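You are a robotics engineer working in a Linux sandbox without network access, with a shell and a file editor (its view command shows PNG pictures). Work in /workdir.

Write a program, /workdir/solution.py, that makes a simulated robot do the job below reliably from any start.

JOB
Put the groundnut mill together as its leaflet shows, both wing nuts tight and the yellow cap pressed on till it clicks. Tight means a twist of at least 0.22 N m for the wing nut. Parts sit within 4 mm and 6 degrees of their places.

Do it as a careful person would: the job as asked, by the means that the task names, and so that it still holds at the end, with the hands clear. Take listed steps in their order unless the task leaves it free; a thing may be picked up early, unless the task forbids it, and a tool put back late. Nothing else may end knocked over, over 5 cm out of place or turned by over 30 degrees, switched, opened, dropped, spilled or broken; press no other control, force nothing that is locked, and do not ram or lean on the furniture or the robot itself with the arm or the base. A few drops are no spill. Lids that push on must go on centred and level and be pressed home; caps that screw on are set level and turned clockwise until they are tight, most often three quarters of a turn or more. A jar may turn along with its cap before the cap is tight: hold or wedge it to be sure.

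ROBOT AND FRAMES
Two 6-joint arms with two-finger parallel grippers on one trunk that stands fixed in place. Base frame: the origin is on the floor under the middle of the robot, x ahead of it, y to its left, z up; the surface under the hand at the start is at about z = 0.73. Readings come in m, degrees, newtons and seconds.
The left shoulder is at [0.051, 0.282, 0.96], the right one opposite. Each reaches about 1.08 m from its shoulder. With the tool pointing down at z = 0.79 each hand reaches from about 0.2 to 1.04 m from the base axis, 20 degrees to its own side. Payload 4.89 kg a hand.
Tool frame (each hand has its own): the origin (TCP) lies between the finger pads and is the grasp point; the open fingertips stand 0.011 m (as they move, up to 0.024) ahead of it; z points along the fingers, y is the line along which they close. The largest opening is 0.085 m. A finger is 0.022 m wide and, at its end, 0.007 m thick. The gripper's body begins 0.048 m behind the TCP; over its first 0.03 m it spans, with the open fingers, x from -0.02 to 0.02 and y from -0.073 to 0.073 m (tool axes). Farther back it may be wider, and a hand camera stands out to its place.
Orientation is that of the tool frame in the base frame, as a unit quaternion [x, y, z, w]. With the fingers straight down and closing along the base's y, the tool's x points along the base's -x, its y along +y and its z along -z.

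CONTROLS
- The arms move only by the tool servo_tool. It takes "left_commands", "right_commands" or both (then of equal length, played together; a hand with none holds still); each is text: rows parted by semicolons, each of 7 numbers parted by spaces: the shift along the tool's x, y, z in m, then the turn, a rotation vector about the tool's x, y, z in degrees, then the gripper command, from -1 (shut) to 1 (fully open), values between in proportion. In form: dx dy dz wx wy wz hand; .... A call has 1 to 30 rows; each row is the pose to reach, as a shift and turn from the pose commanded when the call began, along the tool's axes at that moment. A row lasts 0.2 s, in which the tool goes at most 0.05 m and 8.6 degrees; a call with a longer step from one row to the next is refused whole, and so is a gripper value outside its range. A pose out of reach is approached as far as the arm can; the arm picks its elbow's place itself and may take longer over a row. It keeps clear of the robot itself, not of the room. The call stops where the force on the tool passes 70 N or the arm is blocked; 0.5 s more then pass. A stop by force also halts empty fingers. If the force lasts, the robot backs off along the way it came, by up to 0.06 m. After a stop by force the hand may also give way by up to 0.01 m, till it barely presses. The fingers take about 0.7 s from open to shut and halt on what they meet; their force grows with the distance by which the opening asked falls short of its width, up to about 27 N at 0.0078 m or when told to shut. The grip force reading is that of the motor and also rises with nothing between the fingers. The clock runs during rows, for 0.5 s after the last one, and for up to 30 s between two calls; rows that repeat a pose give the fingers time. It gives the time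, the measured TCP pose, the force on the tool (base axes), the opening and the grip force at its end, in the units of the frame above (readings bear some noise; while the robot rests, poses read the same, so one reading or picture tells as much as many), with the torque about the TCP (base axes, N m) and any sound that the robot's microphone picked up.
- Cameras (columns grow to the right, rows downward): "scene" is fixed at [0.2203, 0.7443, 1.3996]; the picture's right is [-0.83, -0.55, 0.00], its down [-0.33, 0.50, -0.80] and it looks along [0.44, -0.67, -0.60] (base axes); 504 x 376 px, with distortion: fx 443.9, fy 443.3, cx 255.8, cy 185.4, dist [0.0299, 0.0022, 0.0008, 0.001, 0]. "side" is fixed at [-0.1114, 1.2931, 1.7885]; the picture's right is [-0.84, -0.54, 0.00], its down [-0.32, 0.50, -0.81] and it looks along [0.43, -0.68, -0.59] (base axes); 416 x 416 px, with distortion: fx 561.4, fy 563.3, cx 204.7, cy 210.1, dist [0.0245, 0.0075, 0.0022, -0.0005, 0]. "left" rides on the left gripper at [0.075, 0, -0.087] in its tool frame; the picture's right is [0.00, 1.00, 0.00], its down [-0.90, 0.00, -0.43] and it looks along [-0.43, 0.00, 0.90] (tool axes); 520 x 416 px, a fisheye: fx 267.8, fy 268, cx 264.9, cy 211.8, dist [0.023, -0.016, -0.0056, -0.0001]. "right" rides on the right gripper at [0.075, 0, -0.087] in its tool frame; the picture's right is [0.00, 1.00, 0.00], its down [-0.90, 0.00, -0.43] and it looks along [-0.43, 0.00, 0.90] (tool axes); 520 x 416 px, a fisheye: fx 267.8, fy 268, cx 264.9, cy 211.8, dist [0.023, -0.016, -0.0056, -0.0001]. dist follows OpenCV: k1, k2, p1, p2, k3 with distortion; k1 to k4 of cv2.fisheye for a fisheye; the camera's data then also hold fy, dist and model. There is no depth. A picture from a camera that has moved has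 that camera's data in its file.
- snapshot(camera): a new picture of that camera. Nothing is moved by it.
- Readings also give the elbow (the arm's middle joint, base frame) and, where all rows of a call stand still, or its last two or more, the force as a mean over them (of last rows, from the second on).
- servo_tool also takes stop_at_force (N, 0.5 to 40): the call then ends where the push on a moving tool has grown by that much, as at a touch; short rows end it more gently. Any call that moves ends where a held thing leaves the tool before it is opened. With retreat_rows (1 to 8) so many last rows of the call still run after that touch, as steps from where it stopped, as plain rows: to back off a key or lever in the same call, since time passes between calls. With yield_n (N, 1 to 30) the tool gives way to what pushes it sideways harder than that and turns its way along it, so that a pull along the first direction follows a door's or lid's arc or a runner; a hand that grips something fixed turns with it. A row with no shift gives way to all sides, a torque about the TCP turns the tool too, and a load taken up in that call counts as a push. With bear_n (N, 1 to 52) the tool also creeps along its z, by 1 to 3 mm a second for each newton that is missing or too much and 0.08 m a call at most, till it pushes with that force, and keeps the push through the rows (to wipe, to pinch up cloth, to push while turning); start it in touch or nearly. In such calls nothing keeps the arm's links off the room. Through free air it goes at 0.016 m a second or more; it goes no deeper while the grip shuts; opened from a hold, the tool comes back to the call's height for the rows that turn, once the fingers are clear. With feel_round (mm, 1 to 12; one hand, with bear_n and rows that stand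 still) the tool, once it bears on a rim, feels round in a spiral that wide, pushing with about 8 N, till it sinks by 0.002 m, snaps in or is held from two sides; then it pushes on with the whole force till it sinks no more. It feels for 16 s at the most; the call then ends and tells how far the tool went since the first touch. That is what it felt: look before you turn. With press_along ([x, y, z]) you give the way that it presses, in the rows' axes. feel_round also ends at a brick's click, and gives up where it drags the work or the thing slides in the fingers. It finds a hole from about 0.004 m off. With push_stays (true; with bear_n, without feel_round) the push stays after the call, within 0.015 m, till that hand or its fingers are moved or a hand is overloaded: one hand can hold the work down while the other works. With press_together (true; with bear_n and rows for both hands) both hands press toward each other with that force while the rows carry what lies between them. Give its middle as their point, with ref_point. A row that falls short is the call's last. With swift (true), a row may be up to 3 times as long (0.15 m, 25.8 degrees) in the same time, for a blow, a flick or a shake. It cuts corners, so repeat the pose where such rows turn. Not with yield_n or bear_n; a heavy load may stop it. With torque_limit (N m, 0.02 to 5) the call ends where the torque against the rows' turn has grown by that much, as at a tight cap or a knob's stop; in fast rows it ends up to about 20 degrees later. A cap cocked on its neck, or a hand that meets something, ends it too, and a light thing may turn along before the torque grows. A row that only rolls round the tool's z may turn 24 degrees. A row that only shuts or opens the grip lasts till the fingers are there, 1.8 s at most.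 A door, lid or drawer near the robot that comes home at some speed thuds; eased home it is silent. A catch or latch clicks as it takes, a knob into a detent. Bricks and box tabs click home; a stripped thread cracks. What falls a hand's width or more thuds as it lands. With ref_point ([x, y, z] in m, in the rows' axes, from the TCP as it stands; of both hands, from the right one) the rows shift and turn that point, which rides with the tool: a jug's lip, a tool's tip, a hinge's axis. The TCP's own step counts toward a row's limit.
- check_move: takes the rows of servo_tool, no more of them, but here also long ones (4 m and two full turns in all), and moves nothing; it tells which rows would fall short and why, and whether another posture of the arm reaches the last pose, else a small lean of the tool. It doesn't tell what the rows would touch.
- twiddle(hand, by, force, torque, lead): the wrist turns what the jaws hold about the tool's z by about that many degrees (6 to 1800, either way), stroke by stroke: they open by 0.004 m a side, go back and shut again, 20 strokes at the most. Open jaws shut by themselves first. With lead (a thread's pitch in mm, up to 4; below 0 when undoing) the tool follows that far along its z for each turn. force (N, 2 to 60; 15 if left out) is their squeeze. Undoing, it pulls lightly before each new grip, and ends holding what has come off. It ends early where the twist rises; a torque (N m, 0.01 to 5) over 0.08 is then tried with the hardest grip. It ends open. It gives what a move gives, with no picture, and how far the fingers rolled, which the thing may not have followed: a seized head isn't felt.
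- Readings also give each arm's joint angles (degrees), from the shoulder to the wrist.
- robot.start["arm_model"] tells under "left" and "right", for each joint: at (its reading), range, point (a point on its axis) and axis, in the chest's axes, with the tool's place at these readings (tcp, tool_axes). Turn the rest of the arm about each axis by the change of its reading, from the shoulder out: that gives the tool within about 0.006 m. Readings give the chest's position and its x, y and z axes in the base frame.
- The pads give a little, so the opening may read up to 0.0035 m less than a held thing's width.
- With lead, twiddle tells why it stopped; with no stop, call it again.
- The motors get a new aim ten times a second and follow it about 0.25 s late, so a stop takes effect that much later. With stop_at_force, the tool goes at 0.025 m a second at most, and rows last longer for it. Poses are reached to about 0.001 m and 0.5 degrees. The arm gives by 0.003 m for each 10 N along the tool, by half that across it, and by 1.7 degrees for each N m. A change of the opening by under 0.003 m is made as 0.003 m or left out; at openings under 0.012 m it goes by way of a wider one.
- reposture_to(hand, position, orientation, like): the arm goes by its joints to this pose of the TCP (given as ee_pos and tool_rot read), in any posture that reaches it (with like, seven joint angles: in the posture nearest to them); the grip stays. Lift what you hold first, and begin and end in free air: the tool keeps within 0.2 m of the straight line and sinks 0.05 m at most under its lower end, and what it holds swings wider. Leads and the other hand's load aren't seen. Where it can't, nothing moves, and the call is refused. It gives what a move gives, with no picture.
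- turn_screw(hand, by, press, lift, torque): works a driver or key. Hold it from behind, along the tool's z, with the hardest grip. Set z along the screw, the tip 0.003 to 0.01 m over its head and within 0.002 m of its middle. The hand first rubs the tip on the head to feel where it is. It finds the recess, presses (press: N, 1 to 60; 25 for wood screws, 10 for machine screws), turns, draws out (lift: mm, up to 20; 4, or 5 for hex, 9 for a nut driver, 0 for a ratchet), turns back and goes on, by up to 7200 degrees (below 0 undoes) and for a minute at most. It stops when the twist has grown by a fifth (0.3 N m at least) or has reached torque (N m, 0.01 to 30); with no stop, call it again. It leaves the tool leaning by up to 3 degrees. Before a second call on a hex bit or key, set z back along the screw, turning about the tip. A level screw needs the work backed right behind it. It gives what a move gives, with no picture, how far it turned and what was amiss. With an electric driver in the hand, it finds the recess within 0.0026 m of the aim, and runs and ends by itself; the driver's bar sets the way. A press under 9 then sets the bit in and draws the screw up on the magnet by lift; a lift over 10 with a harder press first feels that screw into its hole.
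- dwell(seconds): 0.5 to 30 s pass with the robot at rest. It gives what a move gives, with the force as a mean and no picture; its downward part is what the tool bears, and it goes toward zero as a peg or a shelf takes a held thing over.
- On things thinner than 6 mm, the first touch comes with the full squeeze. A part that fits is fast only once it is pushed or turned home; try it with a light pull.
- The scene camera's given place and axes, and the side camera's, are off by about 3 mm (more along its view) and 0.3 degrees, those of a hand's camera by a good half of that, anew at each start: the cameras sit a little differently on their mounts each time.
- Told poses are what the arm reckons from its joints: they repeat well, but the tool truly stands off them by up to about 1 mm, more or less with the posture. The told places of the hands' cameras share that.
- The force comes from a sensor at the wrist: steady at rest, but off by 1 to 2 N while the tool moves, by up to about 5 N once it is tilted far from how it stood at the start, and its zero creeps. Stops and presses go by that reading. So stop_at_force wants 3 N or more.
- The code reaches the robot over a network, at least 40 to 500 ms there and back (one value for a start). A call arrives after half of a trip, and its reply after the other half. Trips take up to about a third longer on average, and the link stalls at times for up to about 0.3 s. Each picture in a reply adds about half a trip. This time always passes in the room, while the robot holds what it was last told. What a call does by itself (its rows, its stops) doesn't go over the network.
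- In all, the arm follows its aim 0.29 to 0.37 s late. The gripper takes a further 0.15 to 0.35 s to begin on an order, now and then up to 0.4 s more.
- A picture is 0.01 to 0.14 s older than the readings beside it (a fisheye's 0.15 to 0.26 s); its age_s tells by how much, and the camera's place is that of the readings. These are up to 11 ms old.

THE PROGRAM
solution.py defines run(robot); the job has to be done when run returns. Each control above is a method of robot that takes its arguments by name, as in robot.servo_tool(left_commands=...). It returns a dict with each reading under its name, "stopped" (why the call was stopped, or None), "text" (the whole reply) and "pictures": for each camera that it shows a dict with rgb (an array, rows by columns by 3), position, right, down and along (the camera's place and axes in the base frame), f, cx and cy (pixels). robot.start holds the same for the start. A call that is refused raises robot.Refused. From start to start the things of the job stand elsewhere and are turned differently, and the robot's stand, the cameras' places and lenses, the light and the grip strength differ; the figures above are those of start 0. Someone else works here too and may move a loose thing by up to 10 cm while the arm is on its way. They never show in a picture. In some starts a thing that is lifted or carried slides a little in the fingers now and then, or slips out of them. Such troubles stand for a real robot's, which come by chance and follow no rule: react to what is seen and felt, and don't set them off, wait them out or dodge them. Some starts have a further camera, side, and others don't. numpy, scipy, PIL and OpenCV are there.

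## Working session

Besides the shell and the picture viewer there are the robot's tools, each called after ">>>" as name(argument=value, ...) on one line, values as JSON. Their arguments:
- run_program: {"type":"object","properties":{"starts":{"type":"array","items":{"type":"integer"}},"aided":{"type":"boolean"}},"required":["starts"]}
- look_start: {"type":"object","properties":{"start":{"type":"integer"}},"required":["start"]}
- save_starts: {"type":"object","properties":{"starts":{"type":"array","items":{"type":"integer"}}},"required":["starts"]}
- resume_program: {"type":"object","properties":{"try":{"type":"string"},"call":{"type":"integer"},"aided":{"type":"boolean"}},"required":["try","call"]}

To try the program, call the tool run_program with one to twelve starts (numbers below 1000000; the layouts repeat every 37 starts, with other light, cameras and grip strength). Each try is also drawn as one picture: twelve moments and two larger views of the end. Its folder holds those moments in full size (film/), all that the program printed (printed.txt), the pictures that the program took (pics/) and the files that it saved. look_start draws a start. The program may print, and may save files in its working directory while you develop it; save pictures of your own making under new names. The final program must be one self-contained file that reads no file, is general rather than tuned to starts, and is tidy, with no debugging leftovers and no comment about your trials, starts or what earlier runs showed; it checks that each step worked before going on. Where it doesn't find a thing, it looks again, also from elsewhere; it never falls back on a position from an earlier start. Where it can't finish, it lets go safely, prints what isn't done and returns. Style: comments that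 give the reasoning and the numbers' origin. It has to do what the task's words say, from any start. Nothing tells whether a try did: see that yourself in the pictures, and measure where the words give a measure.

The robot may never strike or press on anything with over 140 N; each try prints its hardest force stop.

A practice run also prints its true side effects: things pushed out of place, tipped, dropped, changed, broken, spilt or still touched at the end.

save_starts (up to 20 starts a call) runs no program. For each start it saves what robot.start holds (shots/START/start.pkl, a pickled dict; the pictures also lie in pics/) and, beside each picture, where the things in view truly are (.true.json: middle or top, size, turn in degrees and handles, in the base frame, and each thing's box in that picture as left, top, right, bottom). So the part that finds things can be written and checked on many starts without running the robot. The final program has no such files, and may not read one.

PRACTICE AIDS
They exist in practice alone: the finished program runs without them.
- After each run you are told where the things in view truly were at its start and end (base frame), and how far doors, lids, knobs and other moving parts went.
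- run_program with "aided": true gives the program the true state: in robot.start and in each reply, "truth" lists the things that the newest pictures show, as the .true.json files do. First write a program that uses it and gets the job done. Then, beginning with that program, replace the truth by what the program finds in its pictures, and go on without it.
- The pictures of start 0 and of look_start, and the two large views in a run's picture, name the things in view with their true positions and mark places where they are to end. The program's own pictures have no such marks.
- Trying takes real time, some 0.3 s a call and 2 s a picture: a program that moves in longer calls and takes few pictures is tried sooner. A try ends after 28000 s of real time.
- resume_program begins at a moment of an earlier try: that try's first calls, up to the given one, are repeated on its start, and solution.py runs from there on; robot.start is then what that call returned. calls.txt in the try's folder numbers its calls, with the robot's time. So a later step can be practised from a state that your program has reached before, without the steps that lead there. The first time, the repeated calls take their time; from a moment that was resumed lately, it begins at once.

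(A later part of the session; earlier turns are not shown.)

View /workdir/v/a.png

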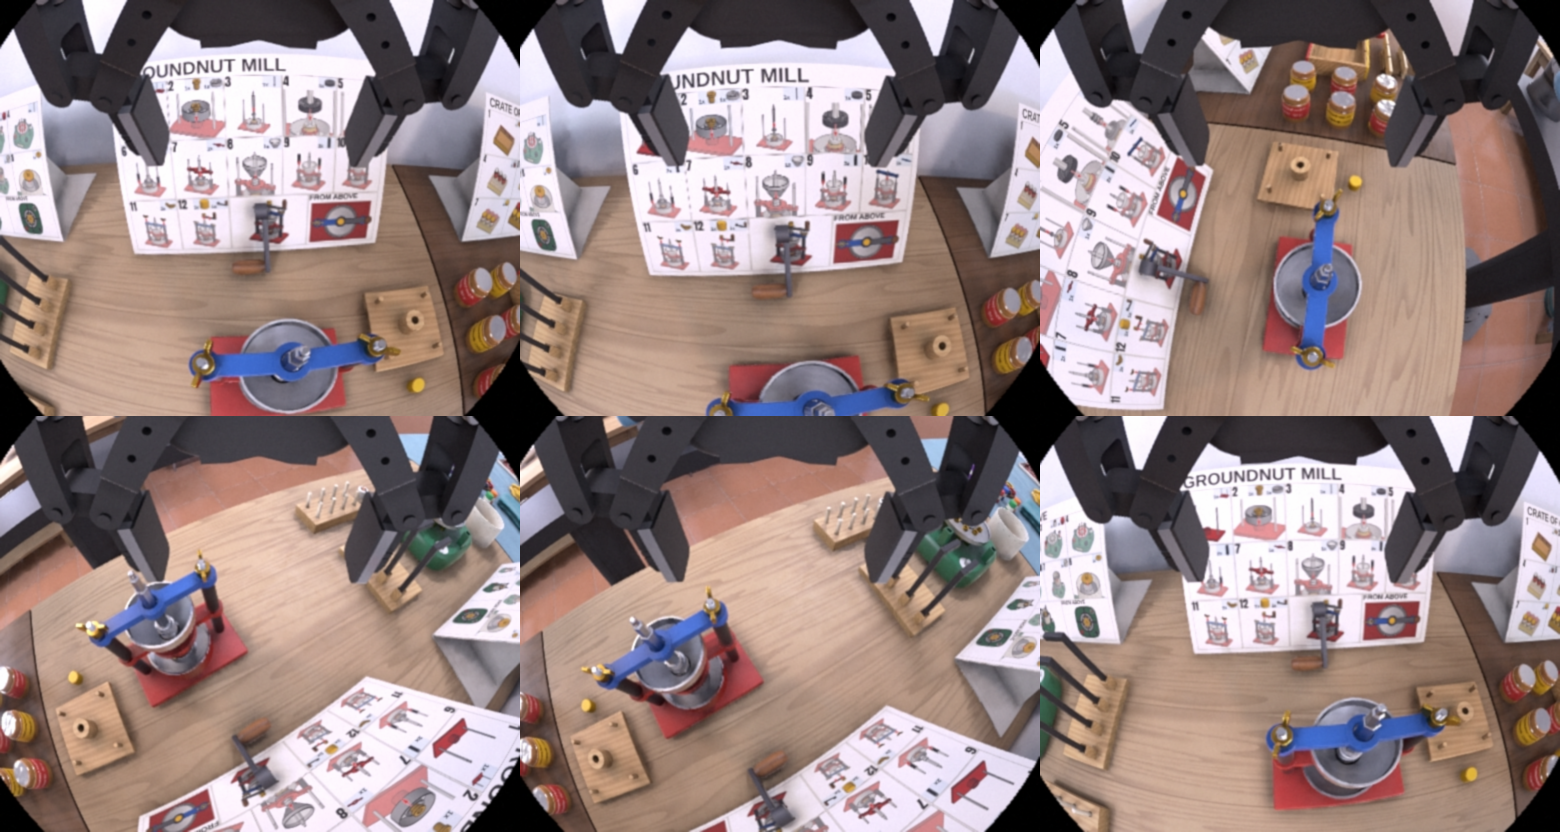

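```bash
cd /workdir; wc -c src/*.py; cat src/a_shapes.py src/b_parts.py
```

```text
  9616 src/a_shapes.py
  3381 src/b_parts.py
  3738 src/c_gripper.py
 12180 src/d_view.py
 14408 src/e_find.py
  2194 src/f_stereo.py
 18389 src/g_arm.py
 17337 src/h_plan.py
 39280 src/i_job.py
  7096 src/y_debug.py
127619 total
"""Assembles the groundnut mill in the order of its leaflet.

The hand cameras find every part by fitting a solid model of it to the pictures. A planner chooses
arm, grip and path against those models and a stereo map of everything else on the table. Each part
is lowered by touch and checked in its seat before the next one is fetched; a part that was moved,
dropped or cannot be reached is found again, stood upright or brought nearer.

Lengths are in metres, angles in degrees, poses are 4 x 4 matrices in the base frame.
"""
import collections
import contextlib
import copy
import functools
import itertools

import cv2
import numpy as np
from scipy import ndimage
from scipy.spatial import Delaunay, cKDTree
from scipy.spatial.transform import Rotation

TABLE = 0.730
X, Y, UP = np.eye(3)
inverse = np.linalg.inv  # not the transpose, with which rounding errors would grow from fit to fit


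class Retry(Exception):
    """A step did not work, but can be tried again after a new look."""


class GiveUp(Exception):
    """The job cannot be finished."""


# ------------------------------------------------------------------------------------------ poses

def shift(x=0.0, y=0.0, z=0.0):
    T = np.eye(4)
    T[:3, 3] = x, y, z
    return T


def turn(axis, degrees):
    T = np.eye(4)
    T[:3, :3] = cv2.Rodrigues(np.radians(degrees) * np.asarray(axis, float))[0]
    return T


def apply(T, points):
    return np.asarray(points) @ T[:3, :3].T + T[:3, 3]


def nudge(T, step):
    """T shifted by step[:3] and turned about its own origin by step[3:] (radians), in its own axes."""
    return T @ shift(*step[:3]) @ turn(np.degrees(step[3:]), 1)


def heading(vector):
    return np.degrees(np.arctan2(vector[1], vector[0]))


def yaw_of(T):
    return heading(T[:3, 0])


def lean(T):
    """Angle between the pose's z axis and straight up."""
    return np.degrees(np.arccos(np.clip(T[2, 2], -1, 1)))


def angle_between(A, B):
    return np.degrees(np.arccos(np.clip(((A[:3, :3] * B[:3, :3]).sum() - 1) / 2, -1, 1)))


def wrap(angle, period=360):
    return (angle + period / 2) % period - period / 2


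def length(vectors):
    return np.linalg.norm(vectors, axis=-1)


def unit(vectors):
    return vectors / (length(vectors)[..., None] + 1e-12)


# ----------------------------------------------------------------------------------------- solids

def outline(corners, z, spacing):
    """Points along a closed level polygon, with the unit direction of its sides there."""
    points, directions = [], []
    for a, b in zip(corners, np.roll(corners, -1, axis=0)):
        n = max(1, round(length(b - a) / spacing))
        points.append(a + np.outer((np.arange(n) + 0.5) / n, b - a))
        directions.append(np.tile(unit(b - a), (n, 1)))
    points, directions = np.vstack(points), np.vstack(directions)
    return np.c_[points, np.full(len(points), z)], np.c_[directions, np.zeros(len(points))]


class Box:
    def __init__(self, x, y, z):
        self.low, self.high = np.transpose([x, y, z])

    def distance(self, points):
        """Signed distance, negative inside."""
        q = np.abs(points - (self.low + self.high) / 2) - (self.high - self.low) / 2
        return length(np.maximum(q, 0)) + np.minimum(q.max(-1), 0)

    def rims(self, spacing):
        (x0, y0, z0), (x1, y1, z1) = self.low, self.high
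        corners = np.array([[x0, y0], [x1, y0], [x1, y1], [x0, y1]])
        return [outline(corners, z, spacing) for z in (z0, z1)]

    def flanks(self, eye, spacing):
        return []


class Round:
    """A cylinder, cone or tube along z. Radii are one number or (bottom, top); a hexagon's is to its flats."""

    def __init__(self, radius, z, bore=0.0, x=0.0, hexagon=False, hex_bore=False):
        self.radius, self.bore = np.resize(radius, 2), np.resize(bore, 2)
        self.z, self.centre, self.hexagon, self.hex_bore = z, np.array([x, 0.0]), hexagon, hex_bore
        r = self.radius.max() / (np.cos(np.pi / 6) if hexagon else 1)
        self.low, self.high = np.array([x - r, -r, z[0]]), np.array([x + r, r, z[1]])

    def distance(self, points):
        x, y, z = points[..., 0] - self.centre[0], points[..., 1], points[..., 2]
        round_r = np.hypot(x, y)
        hex_r = np.maximum(abs(x), abs(x) / 2 + abs(y) * np.cos(np.pi / 6)) if self.hexagon or self.hex_bore else 0
        side = (hex_r if self.hexagon else round_r) - np.interp(z, self.z, self.radius)
        if self.bore[0] or self.bore[1]:
            side = np.maximum(side, np.interp(z, self.z, self.bore) - (hex_r if self.hex_bore else round_r))
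        end = np.maximum(self.z[0] - z, z - self.z[1])
        return np.hypot(np.maximum(side, 0), np.maximum(end, 0)) + np.minimum(np.maximum(side, end), 0)

    def corners(self, r, hexagon, spacing):
        n = 6 if hexagon else max(12, round(2 * np.pi * r / spacing))
        a = (np.arange(n) + 0.5) * 2 * np.pi / n
        return self.centre + r / np.cos(np.pi / n) * np.c_[np.cos(a), np.sin(a)]

    def rims(self, spacing):
        """A hexagonal bore gets three times the points: it alone tells how its part is turned."""
        circles = (self.radius, self.hexagon, spacing), (self.bore, self.hex_bore, spacing / (3 if self.hex_bore else 1))
        return [outline(self.corners(r, hexagon, step), z, step) for radii, hexagon, step in circles for r, z in zip(radii, self.z) if r]

    def flanks(self, eye, spacing):
        """The straight lines at which the side turns away from the eye; of a hexagon, its six corners."""
        (r0, r1), (z0, z1) = self.radius, self.z
        if self.hexagon:
            ends = [(c, c) for c in self.corners(r0, True, spacing)]
        else:
            away = eye[:2] - self.centre
            cosine = (r0 + (r1 - r0) * (eye[2] - z0) / (z1 - z0)) / (length(away) + 1e-9)
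            angles = np.radians(heading(away)) + np.arccos(cosine) * np.array([-1, 1]) if abs(cosine) < 1 else []
            ends = [self.centre + np.outer((r0, r1), (np.cos(a), np.sin(a))) for a in angles]
        n = max(1, round((z1 - z0) / spacing))
        t = (np.arange(n)[:, None] + 0.5) / n
        lines = [(np.append(a, z0), np.append(b, z1)) for a, b in ends]
        return [(a + t * (b - a), np.tile(unit(b - a), (n, 1))) for a, b in lines]


class Shape:
    """A union of solids."""

    def __init__(self, *solids):
        self.solids = solids
        self.low = np.min([s.low for s in solids], axis=0)
        self.high = np.max([s.high for s in solids], axis=0)

    def distance(self, points):
        return np.min([s.distance(points) for s in self.solids], axis=0)

    def hides(self, points, eye):
        """Which points the shape screens from the eye; each ray is sampled where it crosses a solid's box."""
        ray = eye - points + 1e-12
        start = 0.0012 / length(ray)
        hidden = np.zeros(len(points), bool)
        for s in self.solids:
            a, b = (s.low - points) / ray, (s.high - points) / ray
            enter, leave = np.maximum(np.minimum(a, b).max(1), start), np.minimum(np.maximum(a, b).min(1), 1)
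            k = np.flatnonzero((leave > enter) & ~hidden)
            if len(k):
                t = np.linspace(enter[k], leave[k], 12, axis=1)
                hidden[k] = (s.distance(points[k, None] + t[..., None] * ray[k, None]) < -0.0002).any(1)
        return hidden


def grid(low, high, spacing):
    """The points of a regular grid that is centred in a box, as an array with one axis per coordinate."""
    axes = [(a + b) / 2 + spacing * (np.arange(n) - (n - 1) / 2)
            for a, b in zip(low, high) for n in [int((b - a) / spacing) + 1]]
    return np.stack(np.meshgrid(*axes, indexing='ij'), -1)


class Kind(Shape):
    """One kind of part, standing as it does in the mill with its foot at z = 0.

    period is the turn about z after which it looks the same (0 if it is round); rests are the ways in
    which it can lie on a table, as an axis and the angle by which it is tipped about it. coloured is
    the piece of it that shows its colour while it stands, where that is not the whole.
    """

    def __init__(self, name, colour, period, solids, rests=(), coloured=None):
        super().__init__(*solids)
        self.name, self.colour, self.period, self.coloured = name, colour, period, coloured or self
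        self.rests = [np.eye(4)] + [turn(*rest) for rest in rests]
        self.height = self.high[2]
        self.spacing = np.clip(length(self.high - self.low) / 40, 0.0012, 0.0025)

        # A rim is an edge of the union where just one of four probes round it lies inside.
        points, directions = map(np.vstack, zip(*[rim for s in solids for rim in s.rims(self.spacing)]))
        out = np.cross(directions, UP)
        inside = sum(self.distance(points + 0.0004 * (a * out + b * UP / 2)) < 0 for a in (-1, 1) for b in (-1, 1))
        self.rim_points, self.rim_directions = points[inside == 1], directions[inside == 1]

        # The skin stands for the part among obstacles: its rims, and a point per 4 mm cell of its faces.
        points = np.vstack([grid(s.low, s.high, 0.0015).reshape(-1, 3) for s in solids])
        points = points[abs(self.distance(points) + 0.0007) < 0.0008]
        self.skin = np.vstack([self.rim_points, points[np.unique(points // 0.004, axis=0, return_index=True)[1]]])

    def edges(self, eye):
        """Points and directions of the edges that an eye (in the part's frame) may see."""
        flanks = [f for s in self.solids for f in s.flanks(eye, self.spacing)]
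        points, directions = map(np.vstack, zip((self.rim_points, self.rim_directions), *flanks))
        return points, directions


# ------------------------------------------------------------------------------------------ parts
# Sizes were measured on the parts, with the hand cameras and the fingers' opening.

POSTS = (-0.068, 0.068)
ON_SIDE, UPSIDE_DOWN = (Y, 90), (Y, 180)


def bar(hub, bore, arm):
    """The plate and the bridge: a ring with two arms that end in eyes for the posts."""
    z = (0.0003, 0.0114)
    return [Round(hub, z, bore), Box((bore + 0.002, 0.060), (-arm, arm), z), Box((-0.060, -bore - 0.002), (-arm, arm), z),
            *[Round(0.0128, z, 0.0044, x) for x in POSTS]]


BASE = Kind('base', 'red', 180, [Box((-0.0873, 0.0873), (-0.0573, 0.0573), (0, 0.0122)), Round(0.0203, (0.0122, 0.043), 0.011),
                                 *[Round(0.0035, (0.0122, 0.1864), x=x) for x in POSTS]],
            coloured=Box((-0.0875, 0.0875), (-0.0575, 0.0575), (0.006, 0.014)))
PAN = Kind('pan', 'steel', 0, [Round((0.0494, 0.050), (0, 0.0337), 0.0466), Round(0.048, (0, 0.003), 0.021),
                               Round(0.0235, (0, 0.0262), 0.0209)], [UPSIDE_DOWN], Round(0.050, (0.028, 0.035)))
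BUSH = Kind('bush', 'yellow', 0, [Round(0.010, (0, 0.0343), 0.0063), Round((0.0153, 0.0159), (0.026, 0.0354), 0.0076)],
            [(Y, 77), UPSIDE_DOWN])
SPINDLE = Kind('spindle', 'steel', 60, [Round(0.0058, (0, 0.034)), Round(0.0128, (0.0345, 0.040)),
                                        Round(0.0066, (0.040, 0.173), hexagon=True), Round(0.0046, (0.173, 0.191), hexagon=True),
                                        Round(0.0029, (0.191, 0.2008))],
               [(Y, a) for a in (93, 83, 73, 103, 113)], Round(0.013, (0.038, 0.043)))
BURR = Kind('burr', 'dark', 60, [Round(0.029, (0.0003, 0.0147), 0.0067, hex_bore=True)])
WORM = Kind('worm', 'steel', 60, [Round((0.0115, 0.0105), (0.001, 0.0395), 0.0067, hex_bore=True)], [ON_SIDE])
SPACER = Kind('spacer', 'dark', 0, [Round(0.0087, (0, 0.0638), 0.0044)], [ON_SIDE, (Y, 70)])
PLATE = Kind('plate', 'red', 180, bar(0.0357, 0.018, 0.0098))
HOPPER = Kind('hopper', 'steel', 0, [Round(0.0152, (0, 0.009), 0.014), Round((0.0152, 0.044), (0.009, 0.047), (0.014, 0.0412)),
                                     Round(0.0441, (0.047, 0.0598), 0.0412)], [(Y, 59), UPSIDE_DOWN], Round(0.0445, (0.050, 0.061)))
BRIDGE = Kind('bridge', 'blue', 180, bar(0.0158, 0.0083, 0.0089))
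NUT = Kind('wing nut', 'yellow', 180, [Round(0.0085, (0, 0.0098), 0.004), Box((-0.0194, -0.010), (-0.0019, 0.0019), (0.007, 0.0173)),
                                       Box((0.010, 0.0194), (-0.0019, 0.0019), (0.007, 0.0173))], [(X, 125), UPSIDE_DOWN])
CRANK = Kind('crank', 'dark', 360, [Round(0.013, (0, 0.0164), 0.0046, hex_bore=True), Box((0.010, 0.096), (-0.0076, 0.0076), (0, 0.0063)),
                                    Round(0.011, (0.0063, 0.058), x=0.0855)], [(X, 92), (X, -92)],
             Shape(Round(0.013, (0, 0.016)), Box((0, 0.075), (-0.007, 0.007), (0, 0.006))))
CAP = Kind('cap', 'yellow', 0, [Round(0.0109, (0, 0.012), 0.003), Round(0.0109, (0.012, 0.0172))], [ON_SIDE, UPSIDE_DOWN])
# The board in which the spindle stands, with a peg for a spacer at each corner.
HOLDER = Kind('holder', None, 90, [Box((-0.061, 0.061), (-0.061, 0.061), (0, 0.012)), Round(0.0157, (0.012, 0.040), 0.0065),
                                   *[Box(x, y, (0.012, 0.028)) for x, y in itertools.product([(-0.047, -0.041), (0.041, 0.047)], repeat=2)]])
```

```bash
cd /workdir; cat src/d_view.py src/e_find.py
```

```text
# --------------------------------------------------------------------------------------- pictures

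class Part:
    """A shape at a pose."""

    def __init__(self, kind, pose):
        self.kind, self.pose = kind, pose
        self.studied = False  # seen from close by

    @property
    def middle(self):
        return apply(self.pose, (self.kind.low + self.kind.high) / 2)

    @property
    def skin(self):
        return apply(self.pose, self.kind.skin)

    def distance(self, points):
        return self.kind.distance(apply(inverse(self.pose), points))

    def hides(self, points, eye):
        back = inverse(self.pose)
        return self.kind.hides(apply(back, points), apply(back, eye))


def camera_pose(picture):
    T = shift(*picture['position'])
    u, _, v = np.linalg.svd(np.column_stack([picture[k] for k in ('right', 'down', 'along')]))
    T[:3, :3] = u @ v
    return T


def sample(image, pixels):
    """The image's values at pixels (an array of rows by columns by 2); 0 outside it."""
    return cv2.remap(image, pixels.astype(np.float32), None, cv2.INTER_LINEAR)


COLOURS = ('dark', 'steel', 'dark in shade', 'steel in shade', 'red', 'blue', 'yellow')


class View:
    """A picture from a hand camera."""

    def __init__(self, picture, arm):
        self.arm = arm
        self.focal, self.centre = np.array([picture['f'], picture['fy']]), np.array([picture['cx'], picture['cy']])
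        self.bend = np.r_[picture['dist'][3::-1], 1]
        self.hand = Part(gripper(arm.opening), arm.pose)
        self.rgb = cv2.GaussianBlur(picture['rgb'].astype(np.float32), (0, 0), 0.6)

    @property
    def pose(self):
        """Taken from the tool's reading, not the picture's own: then what that reading is off by cancels in a grip."""
        return self.hand.pose @ self.arm.mount

    @property
    def eye(self):
        return self.pose[:3, 3]

    def project(self, points):
        p = apply(inverse(self.pose), points)
        r = length(p[..., :2]) + 1e-12
        angle = np.minimum(np.arctan2(r, p[..., 2]), 1.4)
        return self.centre + self.focal * p[..., :2] * (angle * np.polyval(self.bend, angle ** 2) / r)[..., None]

    def shows(self, pixels):
        """The fisheye's picture is a circle of about 1.04 rad, cut by the sensor's sides."""
        size = np.array(self.rgb.shape[1::-1])
        return (length((pixels - self.centre) / self.focal) < 1.0) & np.all((pixels > 4) & (pixels < size - 5), axis=-1)

    def unscreened(self):
        """1 at the pixels that show the room, 0 at the fingers and outside the lens's circle."""
        rows, columns = self.rgb.shape[:2]
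        pixels = np.stack(np.meshgrid(np.arange(2, columns, 4), np.arange(2, rows, 4)), -1)
        angles = (pixels - self.centre) / self.focal
        rays = np.dstack([angles * np.sinc(length(angles) / np.pi)[..., None], np.cos(length(angles))])
        screened = self.hand.hides(apply(self.pose, 0.25 * rays.reshape(-1, 3)), self.eye).reshape(rays.shape[:2])
        free = ndimage.binary_erosion(~screened, iterations=2, border_value=1) & self.shows(pixels)
        return cv2.resize(free.astype(np.float32), (columns, rows), interpolation=cv2.INTER_NEAREST)

    def colours(self):
        """How well each pixel matches each of COLOURS (0 to 255), and last whether it shows the room.

        Light and colour cast change, so colours are taken relative to the table's wood in the same picture.
        """
        table = self.project(grid((0.58, -0.1, TABLE), (0.92, 0.45, TABLE), 0.006)[:, :, 0])
        seen = sample(self.unscreened, table) > 0.5
        if seen.sum() > 300:
            self.arm.wood = np.median(sample(self.rgb, table)[seen], axis=0)
        r, g, b = np.moveaxis(np.log((self.rgb + 8) / (self.arm.wood + 8)), -1, 0)
        light, cool = (r + g + b) / 3, b - r

        def ramp(value, zero, one):
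            return np.clip((value - zero) / (one - zero), 0, 1)

        # Each ramp spans the gap between the wood and the parts of that colour. Wood in deep shade can pass for
        # dark or steel, so these have a second ramp, further out.
        blue = ramp(cool, 0.7, 1.0)
        match = {'red': ramp(r - g, 0.2, 0.4), 'blue': blue,
                 'yellow': ramp(g - b - np.maximum(r - g, 0) / 2, 0.12, 0.3),
                 'dark': ramp(cool - 0.6 * light, 0.25, 0.5) * ramp(light, 0.15, -0.1) * ramp(cool, -0.08, 0.12) * (1 - blue),
                 'steel': ramp(cool, 0.12, 0.28) * ramp(light, -0.7, -0.4) * (1 - blue)}
        match['dark in shade'] = match['dark'] * ramp(cool - 0.6 * light, 0.5, 0.8)
        match['steel in shade'] = match['steel'] * ramp(cool, 0.27, 0.42)
        return np.dstack([np.rint(255 * m * self.unscreened).astype(np.uint8) for m in (*map(match.get, COLOURS), 1)])

    def colours_at(self, points):
        return sample(self.colours, self.project(points)) / np.float32(255)

    def screen(self, part):
        """From now on the view tells nothing about what lies behind the part."""
        cv2.fillConvexPoly(self.unscreened, cv2.convexHull(self.project(part.skin).astype(np.int32)), 0)
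        self.colours[self.unscreened == 0] = 0


STEP = 0.5  # px between the samples across an edge
CLEAR_EDGE = 8.0  # grey levels per px: well over wood grain and noise, well under a part's outline
SEEN = 0.2  # least share of a part's edges that the pictures show where the part really is


def share(matches):
    """Like their mean, but a few prove little."""
    return np.sum(matches) / (len(matches) + 8)


class Edges:
    """A part's visible edges in some views, with how sharply each picture changes across them."""

    def __init__(self, part, views, others=(), reach=3.0):
        self.offsets = np.arange(-reach, reach + STEP / 2, STEP)
        self.none = np.empty((0, 3)), np.empty((0, 3)), np.empty((0, len(self.offsets)))
        self.points, self.slopes, self.profiles = map(np.vstack, zip(self.none, *[self.read(part, view, others) for view in views]))

    def read(self, part, view, others):
        eye = apply(inverse(part.pose), view.eye)
        local, directions = part.kind.edges(eye)
        points, directions = apply(part.pose, local), directions @ part.pose[:3, :3].T
        pixels = view.project(points)
        along = view.project(points + 1e-4 * directions) - pixels
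        k = np.flatnonzero(view.shows(pixels) & (length(along) * length(points - view.eye) > 1e-4 * 0.3 * view.focal[0]))
        for screen in (view.hand, part, *others):
            k = k[~screen.hides(points[k], view.eye)]
        if not len(k):
            return self.none
        points, pixels, along = points[k], pixels[k], unit(along[k])
        across = along[:, ::-1] * (1, -1)
        slopes = np.stack([((view.project(points + 1e-4 * e) - pixels) * across).sum(1) / 1e-4 for e in np.eye(3)], 1)
        line = pixels[:, None] + self.offsets[:, None] * across[:, None]

        def change(way):
            return length(sample(view.rgb, line + 0.7 * way[:, None]) - sample(view.rgb, line - 0.7 * way[:, None])) / 2.4

        # An edge that runs another way than the model's changes the picture along the model's edge, too.
        return points, slopes, np.maximum(change(across) - 0.7 * change(along), 0) / view.arm.contrast

    def motion(self, frame):
        """px that each edge moves across itself per metre and radian of a step in the given frame."""
        axes = frame[:3, :3]
        return np.hstack([self.slopes @ axes, np.cross(self.points - frame[:3, 3], self.slopes) @ axes])

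    def peaks(self):
        """For each edge the offset (px) of the nearest sharp change in the picture, and its weight (0 to 1)."""
        p = self.profiles
        before, at, after = p[:, :-2], p[:, 1:-1], p[:, 2:]
        weight = at ** 2 / (at ** 2 + CLEAR_EDGE ** 2) * ((at > before) & (at >= after))
        k = np.argmax(weight * np.exp(-self.offsets[1:-1] ** 2 / 4), axis=1)
        before, at, after, weight = (a[np.arange(len(k)), k] for a in (before, at, after, weight))
        return self.offsets[1:-1][k] + STEP * (after - before) / np.maximum(4 * at - 2 * before - 2 * after, 1e-6) * (weight > 0), weight

    def matches(self):
        offset, weight = self.peaks()
        return weight * np.exp(-offset ** 2 / 2)

    def support(self):
        """The share of the edges that the pictures show where the model has them."""
        return share(self.matches())


def solve(motion, offset, weight):
    """Robust least squares for a step, in units of its expected size."""
    step = np.zeros(motion.shape[1])
    for tolerance in (2.0, 1.2, 0.8, 0.6):
        w = weight / (1 + ((motion @ step - offset) / tolerance) ** 2) ** 2
        step = np.linalg.solve(motion.T @ (w[:, None] * motion) + np.eye(len(step)), motion.T @ (w * offset))
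    return step


def search(edges, motion):
    """The step that puts most edges on sharp changes: random steps, drawn ever closer round the best."""
    random = np.random.default_rng(0)
    every = slice(None, None, 1 + len(motion) // 500)
    motion, profiles = motion[every], edges.profiles[every]
    profiles = profiles ** 2 / (profiles ** 2 + (1.5 * CLEAR_EDGE) ** 2)
    mean, spread = np.zeros(motion.shape[1]), np.eye(motion.shape[1])
    for blur in (1.5, 1.0, 0.6, 0.4):
        smooth = ndimage.gaussian_filter1d(profiles, blur / STEP, axis=1)
        steps = np.vstack([mean, random.multivariate_normal(mean, spread, 700)])
        k = np.clip(np.rint((steps @ motion.T - edges.offsets[0]) / STEP).astype(int), 0, len(edges.offsets) - 1)
        merit = smooth[np.arange(len(motion)), k].mean(1) - 0.002 * (steps ** 2).sum(1)
        best = steps[np.argsort(-merit)[:40]]
        mean, spread = best[:5].mean(0), np.cov(best.T) + 1e-4 * np.eye(len(mean))
    return mean


def fit(part, views, play, others=(), frame=None, wide=True):
    """Moves the part to where the views show its edges, and returns their support.

    play is the expected size of the shifts along, and the turns about, the axes of frame
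    (level axes at the part's middle, if none is given).
    """
    frame = shift(*part.middle) if frame is None else frame
    play = np.r_[play[:3], np.radians(play[3:])]
    free = np.flatnonzero(play)
    for stage in ('search', 'refine', 'refine')[not wide:]:
        edges = Edges(part, views, others, 12.0 if stage == 'search' else 3.0)
        if len(edges.points) < 12:
            return 0.0
        motion = (edges.motion(frame) * play)[:, free]
        step = np.zeros(6)
        step[free] = search(edges, motion) if stage == 'search' else solve(motion, *edges.peaks())
        moved = nudge(frame, step * play)
        part.pose, frame = moved @ inverse(frame) @ part.pose, moved
    return Edges(part, views, others).support()


def even_out(part, views, play, others):
    """Puts a standing part at the mean of where each view alone shows it: a joint fit sides with one of two views that disagree."""
    alone = [Part(part.kind, part.pose) for _ in views]
    for seen, view in zip(alone, views):
        fit(seen, [view], play, others)
    part.pose = part.pose @ turn(UP, np.mean([wrap(yaw_of(seen.pose) - yaw_of(part.pose)) for seen in alone]))
    part.pose[:2, 3] = np.mean([seen.pose[:2, 3] for seen in alone], axis=0)


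def best_fit(tries, *arguments):
    """Fits each of the tries; returns the best support and its part."""
    return max(((fit(part, *arguments), part) for part in tries), key=lambda result: result[0])


def calibrate(views):
    """Corrects an arm's camera mount by where it sees its own open fingers, which are alike in all the views.

    Their edges also tell how dim or soft the camera is: a good one shows them with 23 grey levels per px.
    """
    view = copy.copy(views[0])
    view.rgb, view.hand = np.median([v.rgb for v in views], axis=0), Part(FINGER_EDGES, view.hand.pose)
    fingers = Part(FINGER_EDGES, view.hand.pose)
    if fit(fingers, [view], (0.002, 0.002, 0.002, 0, 0, 0), frame=view.pose) > SEEN:
        view.arm.contrast = np.clip(Edges(fingers, [view]).profiles.max(1).mean() / 23, 0.5, 1)
        view.arm.mount = inverse(fingers.pose) @ view.pose


# ---------------------------------------------------------------------------------- finding parts

CELL = 0.003
AREA = grid((0.38, -0.40, TABLE), (1.13, 0.66, TABLE), CELL)[:, :, 0]  # all that the two hands can reach of the table
LEVELS = np.arange(0.004, 0.085, 0.007)
BOARD = 0.012  # the top of the plate, the bridge and the spindle's holder, on which a part may stand


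def colour_volume(views):
    """For each level and cell over the table, the share of the views that show each colour there."""
    total = np.zeros((len(LEVELS), *AREA.shape[:2], len(COLOURS) + 1), np.float32)
    for view in views:
        for level, z in zip(total, LEVELS):
            level += view.colours_at(AREA + z * UP)
    return total[..., :-1] / np.maximum(total[..., -1:], 2)


def rested(kind, turned, floor=TABLE):
    """The pose with the given turn at which a kind rests on a floor, its middle over the origin."""
    T = turned @ shift(*-(kind.low + kind.high) / 2)
    return shift(z=floor - apply(T, kind.rim_points)[:, 2].min()) @ T


@functools.cache
def templates(kind, rest):
    """For each turn of one way to rest: the pose, and per level +weights inside the shape, -weights round it."""
    standing = abs(kind.rests[rest][2, 2]) > 0.99
    span = kind.period * (kind.period > 60) if standing else 360
    out = []
    for yaw in np.arange(0, max(span, 1), 10 if length(kind.high - kind.low) > 0.1 else 20):
        pose = rested(kind, turn(UP, yaw) @ kind.rests[rest], TABLE + BOARD * (kind is SPINDLE and standing))
        shape = Part(kind if rest else kind.coloured, pose)
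        half = CELL * np.ceil(abs(apply(pose, kind.rim_points)[:, :2]).max(0) / CELL + 4.5) + 1e-6
        plan = grid(np.r_[-half, TABLE], np.r_[half, TABLE], CELL)[:, :, 0]
        inside = {k: ndimage.binary_fill_holes(shape.distance(plan + z * UP) < 0.0012) for k, z in enumerate(LEVELS)}
        inside = {k: s for k, s in inside.items() if s.any()}
        rings = {k: ndimage.binary_dilation(s, iterations=3) & ~ndimage.binary_dilation(s) for k, s in inside.items()}
        sizes = [sum(map(np.sum, masks.values())) for masks in (inside, rings)]
        out.append((pose, {k: inside[k] / sizes[0] - rings[k] / sizes[1] for k in inside}))
    return out


def candidates(kind, rest, volume, count):
    """The places at which the kind's colour fills its shape best and lacks most round it."""
    volumes = [np.ascontiguousarray(volume[..., k]) for k, colour in enumerate(COLOURS) if colour.startswith(kind.colour)]
    poses, weights = zip(*templates(kind, rest))
    merits = np.array([np.max([sum(cv2.filter2D(v[k], -1, w) for k, w in levels.items()) for v in volumes], axis=0) for levels in weights])
    merit = merits.max(0)
    peaks = np.argwhere((merit == ndimage.maximum_filter(merit, 11)) & (merit > 0.12))
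    peaks = sorted(map(tuple, peaks), key=lambda cell: -merit[cell])[:count]
    return [(merit[cell], Part(kind, shift(*AREA[cell][:2]) @ poses[merits[:, cell[0], cell[1]].argmax()])) for cell in peaks]


def best_views(part, views, count):
    """The nearest views that show the part's middle."""
    seen = [v for v in views if sample(v.unscreened, v.project(part.middle[None, None]))[0, 0] > 0.5]
    return sorted(seen, key=lambda v: length(v.eye - part.middle))[:count]


def rest_frame(part):
    """Level axes at the part's middle, x along its axis if it lies."""
    return shift(*part.middle) @ turn(UP, heading(part.pose[:3, 2]))


def end_for_end(part):
    return part.pose @ shift(z=part.kind.height) @ DOWN


def is_standing(part):
    return abs(part.pose[2, 2]) > 0.97


def rest_play(part, size):
    """How a resting part may be off: a standing one stays plumb, a lying one may lean on something."""
    degrees = 1200 * size * min(2, 0.1 / length(part.kind.high - part.kind.low))
    if is_standing(part):
        return size, size, 0, 0, 0, degrees * (part.kind.period > 0)
    return size, size, size, 0, degrees, degrees


def colour_share(part, views, others=()):
    """The share of the part's body that has its colour in the views, where no other part explains that colour."""
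    body = part.kind.skin
    if part.pose[2, 2] > 0.97:
        body = body[part.kind.coloured.distance(body) < 0.001]
    body = apply(part.pose, body[::1 + len(body) // 200])
    match = seen = 0
    for view in views:
        colours = view.colours_at(body[None])[0]
        behind = view.eye + (body - view.eye) * ((view.eye[2] - TABLE) / (view.eye[2] - body[:, 2]))[:, None]
        own = np.ones(len(body), bool)
        for other in others:
            if other.kind.colour == part.kind.colour:
                own &= ~other.hides(behind, view.eye)
        match, seen = match + colours[own, COLOURS.index(part.kind.colour)].sum(), seen + colours[:, -1].sum()
    return match / (seen + 1)


def is_shown(part, views, support, colour=0.2, others=()):
    """Whether a part is really there. Chance can match up to 0.4 of its edges; the more show beyond that, the less colour it takes.

    The spindle's shaft mirrors the table, so that only its shoulders show clear edges.
    """
    support /= 0.6 if part.kind is SPINDLE else 1
    return support > SEEN and colour_share(part, views, others) >= colour * min(1, (0.7 - support) / 0.3)


def neighbours(part, others, within=0.25):
    return [p for p in others if p is not part and length((p.middle - part.middle)[:2]) < within]


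def seen_through(part, views, others):
    """The support for those of the others' edges that the part should hide; it passes the part's own if that is not there."""
    hidden = []
    for other, view in itertools.product(others, views):
        edges = Edges(other, [view], neighbours(other, others))
        hidden.extend(edges.matches()[part.hides(edges.points, view.eye)])
    return share(hidden)


def fit_resting(part, views, others):
    """Fits a part to far views; where there may be a board under it, it is also tried on that."""
    def fitted(z):
        """The wide search can stray onto a shadow's edge, so the pose that the colour gives is also just refined."""
        tries = [(Part(part.kind, shift(z=z) @ part.pose), wide) for wide in (True, False)]
        return max(((fit(p, views, rest_play(part, 0.003), others, rest_frame(p), wide), p) for p, wide in tries), key=lambda f: f[0])

    def has_board(tried, within):
        return part.kind is SPACER and is_standing(part) or any(other.distance(np.r_[tried.middle[:2], TABLE + BOARD / 2]) < within for other in others)

    support, best = fitted(0)
    if part.kind is not SPINDLE and has_board(part, 0.008):
        high_support, high = fitted(BOARD)
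        if high_support > support and has_board(high, 0.001):
            support, best = high_support, high
    part.pose = best.pose
    return support


def find_holder(spindle, views):
    """The support for a holder under a standing spindle, and that holder."""
    tries = [Part(HOLDER, shift(*spindle.pose[:2, 3], TABLE) @ turn(UP, yaw)) for yaw in range(0, 90, 15)]
    return best_fit(tries, best_views(tries[0], views, 4), (0.0007, 0.0007, 0, 0, 0, 4), [spindle])


def look_alikes(part):
    """The poses that far views cannot tell from a toppled part's: end for end, leaning otherwise, or slid along a shaft."""
    if part.kind is SPINDLE:
        return [pose @ shift(z=z) for pose in (part.pose, end_for_end(part)) for z in np.linspace(-0.04, 0.04, 9)]
    if part.kind is CAP:  # it is about as wide as it is high
        turns = [np.eye(4), DOWN, *[turn(UP, yaw) @ turn(*ON_SIDE) for yaw in range(0, 180, 20)]]
        return [shift(*part.middle[:2]) @ rested(CAP, turned, max(TABLE, part.skin[:, 2].min())) for turned in turns]
    frame = rest_frame(part)
    return [frame @ turn(UP, yaw) @ turn(Y, pitch) @ inverse(frame) @ part.pose for yaw in (0, 180) for pitch in (0, 15, -15)]


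def best_look_alike(part, views, others):
    """The support of the best match among a part's look-alikes in close views, and that match."""
    for _ in range(2):
        tries = [Part(part.kind, pose) for pose in look_alikes(part)]
        support, part = max(((fit(p, views, rest_play(p, 0.003), others, rest_frame(p)), p) for p in tries), key=lambda f: f[0])
    return support, part


def is_still_there(part, views, others):
    near, others, seen = best_views(part, views, 4), neighbours(part, others, 0.15), Part(part.kind, part.pose)
    support = fit(seen, near, rest_play(part, 0.0015), others, rest_frame(part)) if len(near) > 1 else 0
    return support > 1.25 * SEEN and is_shown(seen, near, support, 0.35, others) and length(seen.middle - part.middle) < 0.003


def right_way_up(cap, views):
    """The cap's pose, turned over if the views have the dark hole at its other end."""
    evidence = 0.0
    for view, (end, sign) in itertools.product(views, ((cap.pose, -1), (end_for_end(cap), 1))):
        facing = -end[:3, 2] @ unit(view.eye - end[:3, 3])
        spots = apply(end, [[r * turn(UP, a)[:3, 0] for a in range(0, 360, 30)] for r in (0.0005, 0.002, 0.007)])
        red, green, _ = np.moveaxis(sample(view.rgb, view.project(spots)), -1, 0)
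        if facing > 0.2 and view.colours_at(spots)[2, :, COLOURS.index('yellow')].mean() > 0.6:
            light = red + green
            evidence += sign * facing * (0.7 - light[:2].min() / np.median(light[2])) / length(view.eye - cap.middle)
    return end_for_end(cap) if evidence > 0 else cap.pose


def cover(part, surfaces):
    """The share of a part that has some surface over it, as a piece of something taller or a picture in the leaflet has."""
    over = surfaces[surfaces[:, 2] > part.skin[:, 2].max() + 0.025]
    return (cKDTree(over[:, :2]).query(part.skin[::7, :2], distance_upper_bound=0.006)[0] < 1).mean()


def plausibility(part, volume, known):
    """Parts are laid out on bare wood, within about 0.35 m of the base."""
    x, y = np.rint((part.middle - AREA[0, 0])[:2] / CELL).astype(int)
    cells = np.s_[max(x - 30, 0):x + 31, max(y - 30, 0):y + 31]
    away = cKDTree(part.skin[:, :2]).query(AREA[cells][..., :2])[0]
    ring = (away > 0.008) & (away < 0.03)
    for other in neighbours(part, known, 0.15):
        ring &= cKDTree(other.skin[:, :2]).query(AREA[cells][..., :2])[0] > 0.008
    covered = volume[0][cells][..., COLOURS.index('dark in shade'):].max(-1)[ring].sum() / (ring.sum() + 1)
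    return -0.3 * covered - sum(max(0, length((part.middle - p.middle)[:2]) - 0.35) for p in known if p.kind is BASE)


def overlaps(part, others):
    most = 0.4 if part.kind is SPINDLE else 0.08  # far views place a fallen spindle only roughly on what it lies across
    return any((other.distance(part.skin) < -0.001).mean() > most for other in neighbours(part, others, 0.15))


def find_parts(kinds, views, known, surfaces, toppled=False, last_seen=(), doubt=lambda part: 0):
    """The best match in the views for each of the kinds; those that nothing matches are left out.

    Spacers are also sought lying, and so is everything if it may have toppled. Real parts score over 0.4
    and chance matches mostly under 0.3; a part that is hidden now keeps the place where it was last seen.
    """
    def matches(kind, first, last, parts):
        for rest in range(len(kind.rests) if kind is SPACER or toppled else 1):
            for merit, part in candidates(kind, rest, volume, last)[first:]:
                near, others = best_views(part, views, 4), neighbours(part, parts, 0.15)
                covered = 0 if kind in (BASE, PLATE, BRIDGE) else np.clip(3 * cover(part, surfaces) - 0.3, 0, 1)
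                if len(near) > 1 and colour_share(part, near, others) > 0.1:
                    score = fit_resting(part, near, others) + 0.4 * merit - 0.05 * (rest > 0) - 0.3 * covered
                    if kind is SPINDLE and not rest:
                        # It can stand only in its holder, which is a surer sign than the colour of its small collar.
                        score, near = score - 0.35 + (find_holder(part, views)[0] if score > 0.2 else 0), None
                    yield score + plausibility(part, volume, parts) - doubt(part), part, near

    def nested(kind, parts):
        """A slim part that falls into the hopper or the pan stands in its tube. An empty tube scores 0.3 at most."""
        for vessel in (p for p in parts if p.kind in (HOPPER, PAN) and p.pose[2, 3] < TABLE + 0.005):
            part = Part(kind, vessel.pose)
            support = fit(part, best_views(part, views, 4), rest_play(part, 0.002), [vessel])
            if support > 0.42:
                yield support, part, None

    def best_match(kind, parts):
        """The worth of the kind's best match that is not among the parts, and that match."""
        few = 6 + 2 * kinds.count(kind)
        if kind not in pools:
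            pools[kind] = [*((0.3, part, None) for part in last_seen if part.kind is kind), *matches(kind, 0, few, parts),
                           *(nested(kind, parts) if toppled and kind in (BUSH, WORM, SPACER) else ())]
        free = [(score * (min(1, 0.1 + 1.5 * colour_share(part, near, parts)) if near else 1), part)
                for score, part, near in pools[kind] if part not in parts and not overlaps(part, parts)]
        worth, part = max(free, key=lambda match: match[0], default=(0, None))
        if worth < 0.4 and kind not in widened:  # other things of its colour, such as jars' lids, can fill the first places
            widened.add(kind)
            pools[kind] += matches(kind, few, few + 20, parts)
            return best_match(kind, parts)
        if part: part.score = worth, sorted([0, *[f[0] for f in free]])[-2]  #dbg
        return worth, part

    def choose(*bars):
        """Gives each of the kinds in turn its best match if that passes the first bar; those left over get the next bar."""
        total, found = 0, []
        for bar in bars:
            for kind in (collections.Counter(kinds) - collections.Counter(part.kind for part in found)).elements():
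                worth, part = best_match(kind, known + found)
                if worth > bar:
                    total, found = total + worth, found + [part]
        return total, found

    # A false match can be made up of smaller real parts, or be a piece of a larger one: each way of choosing guards against one.
    volume, pools, widened = colour_volume(views), {}, set()
    return max(choose(0.5, 0.2), choose(0.2), key=lambda choice: choice[0])[1]
```

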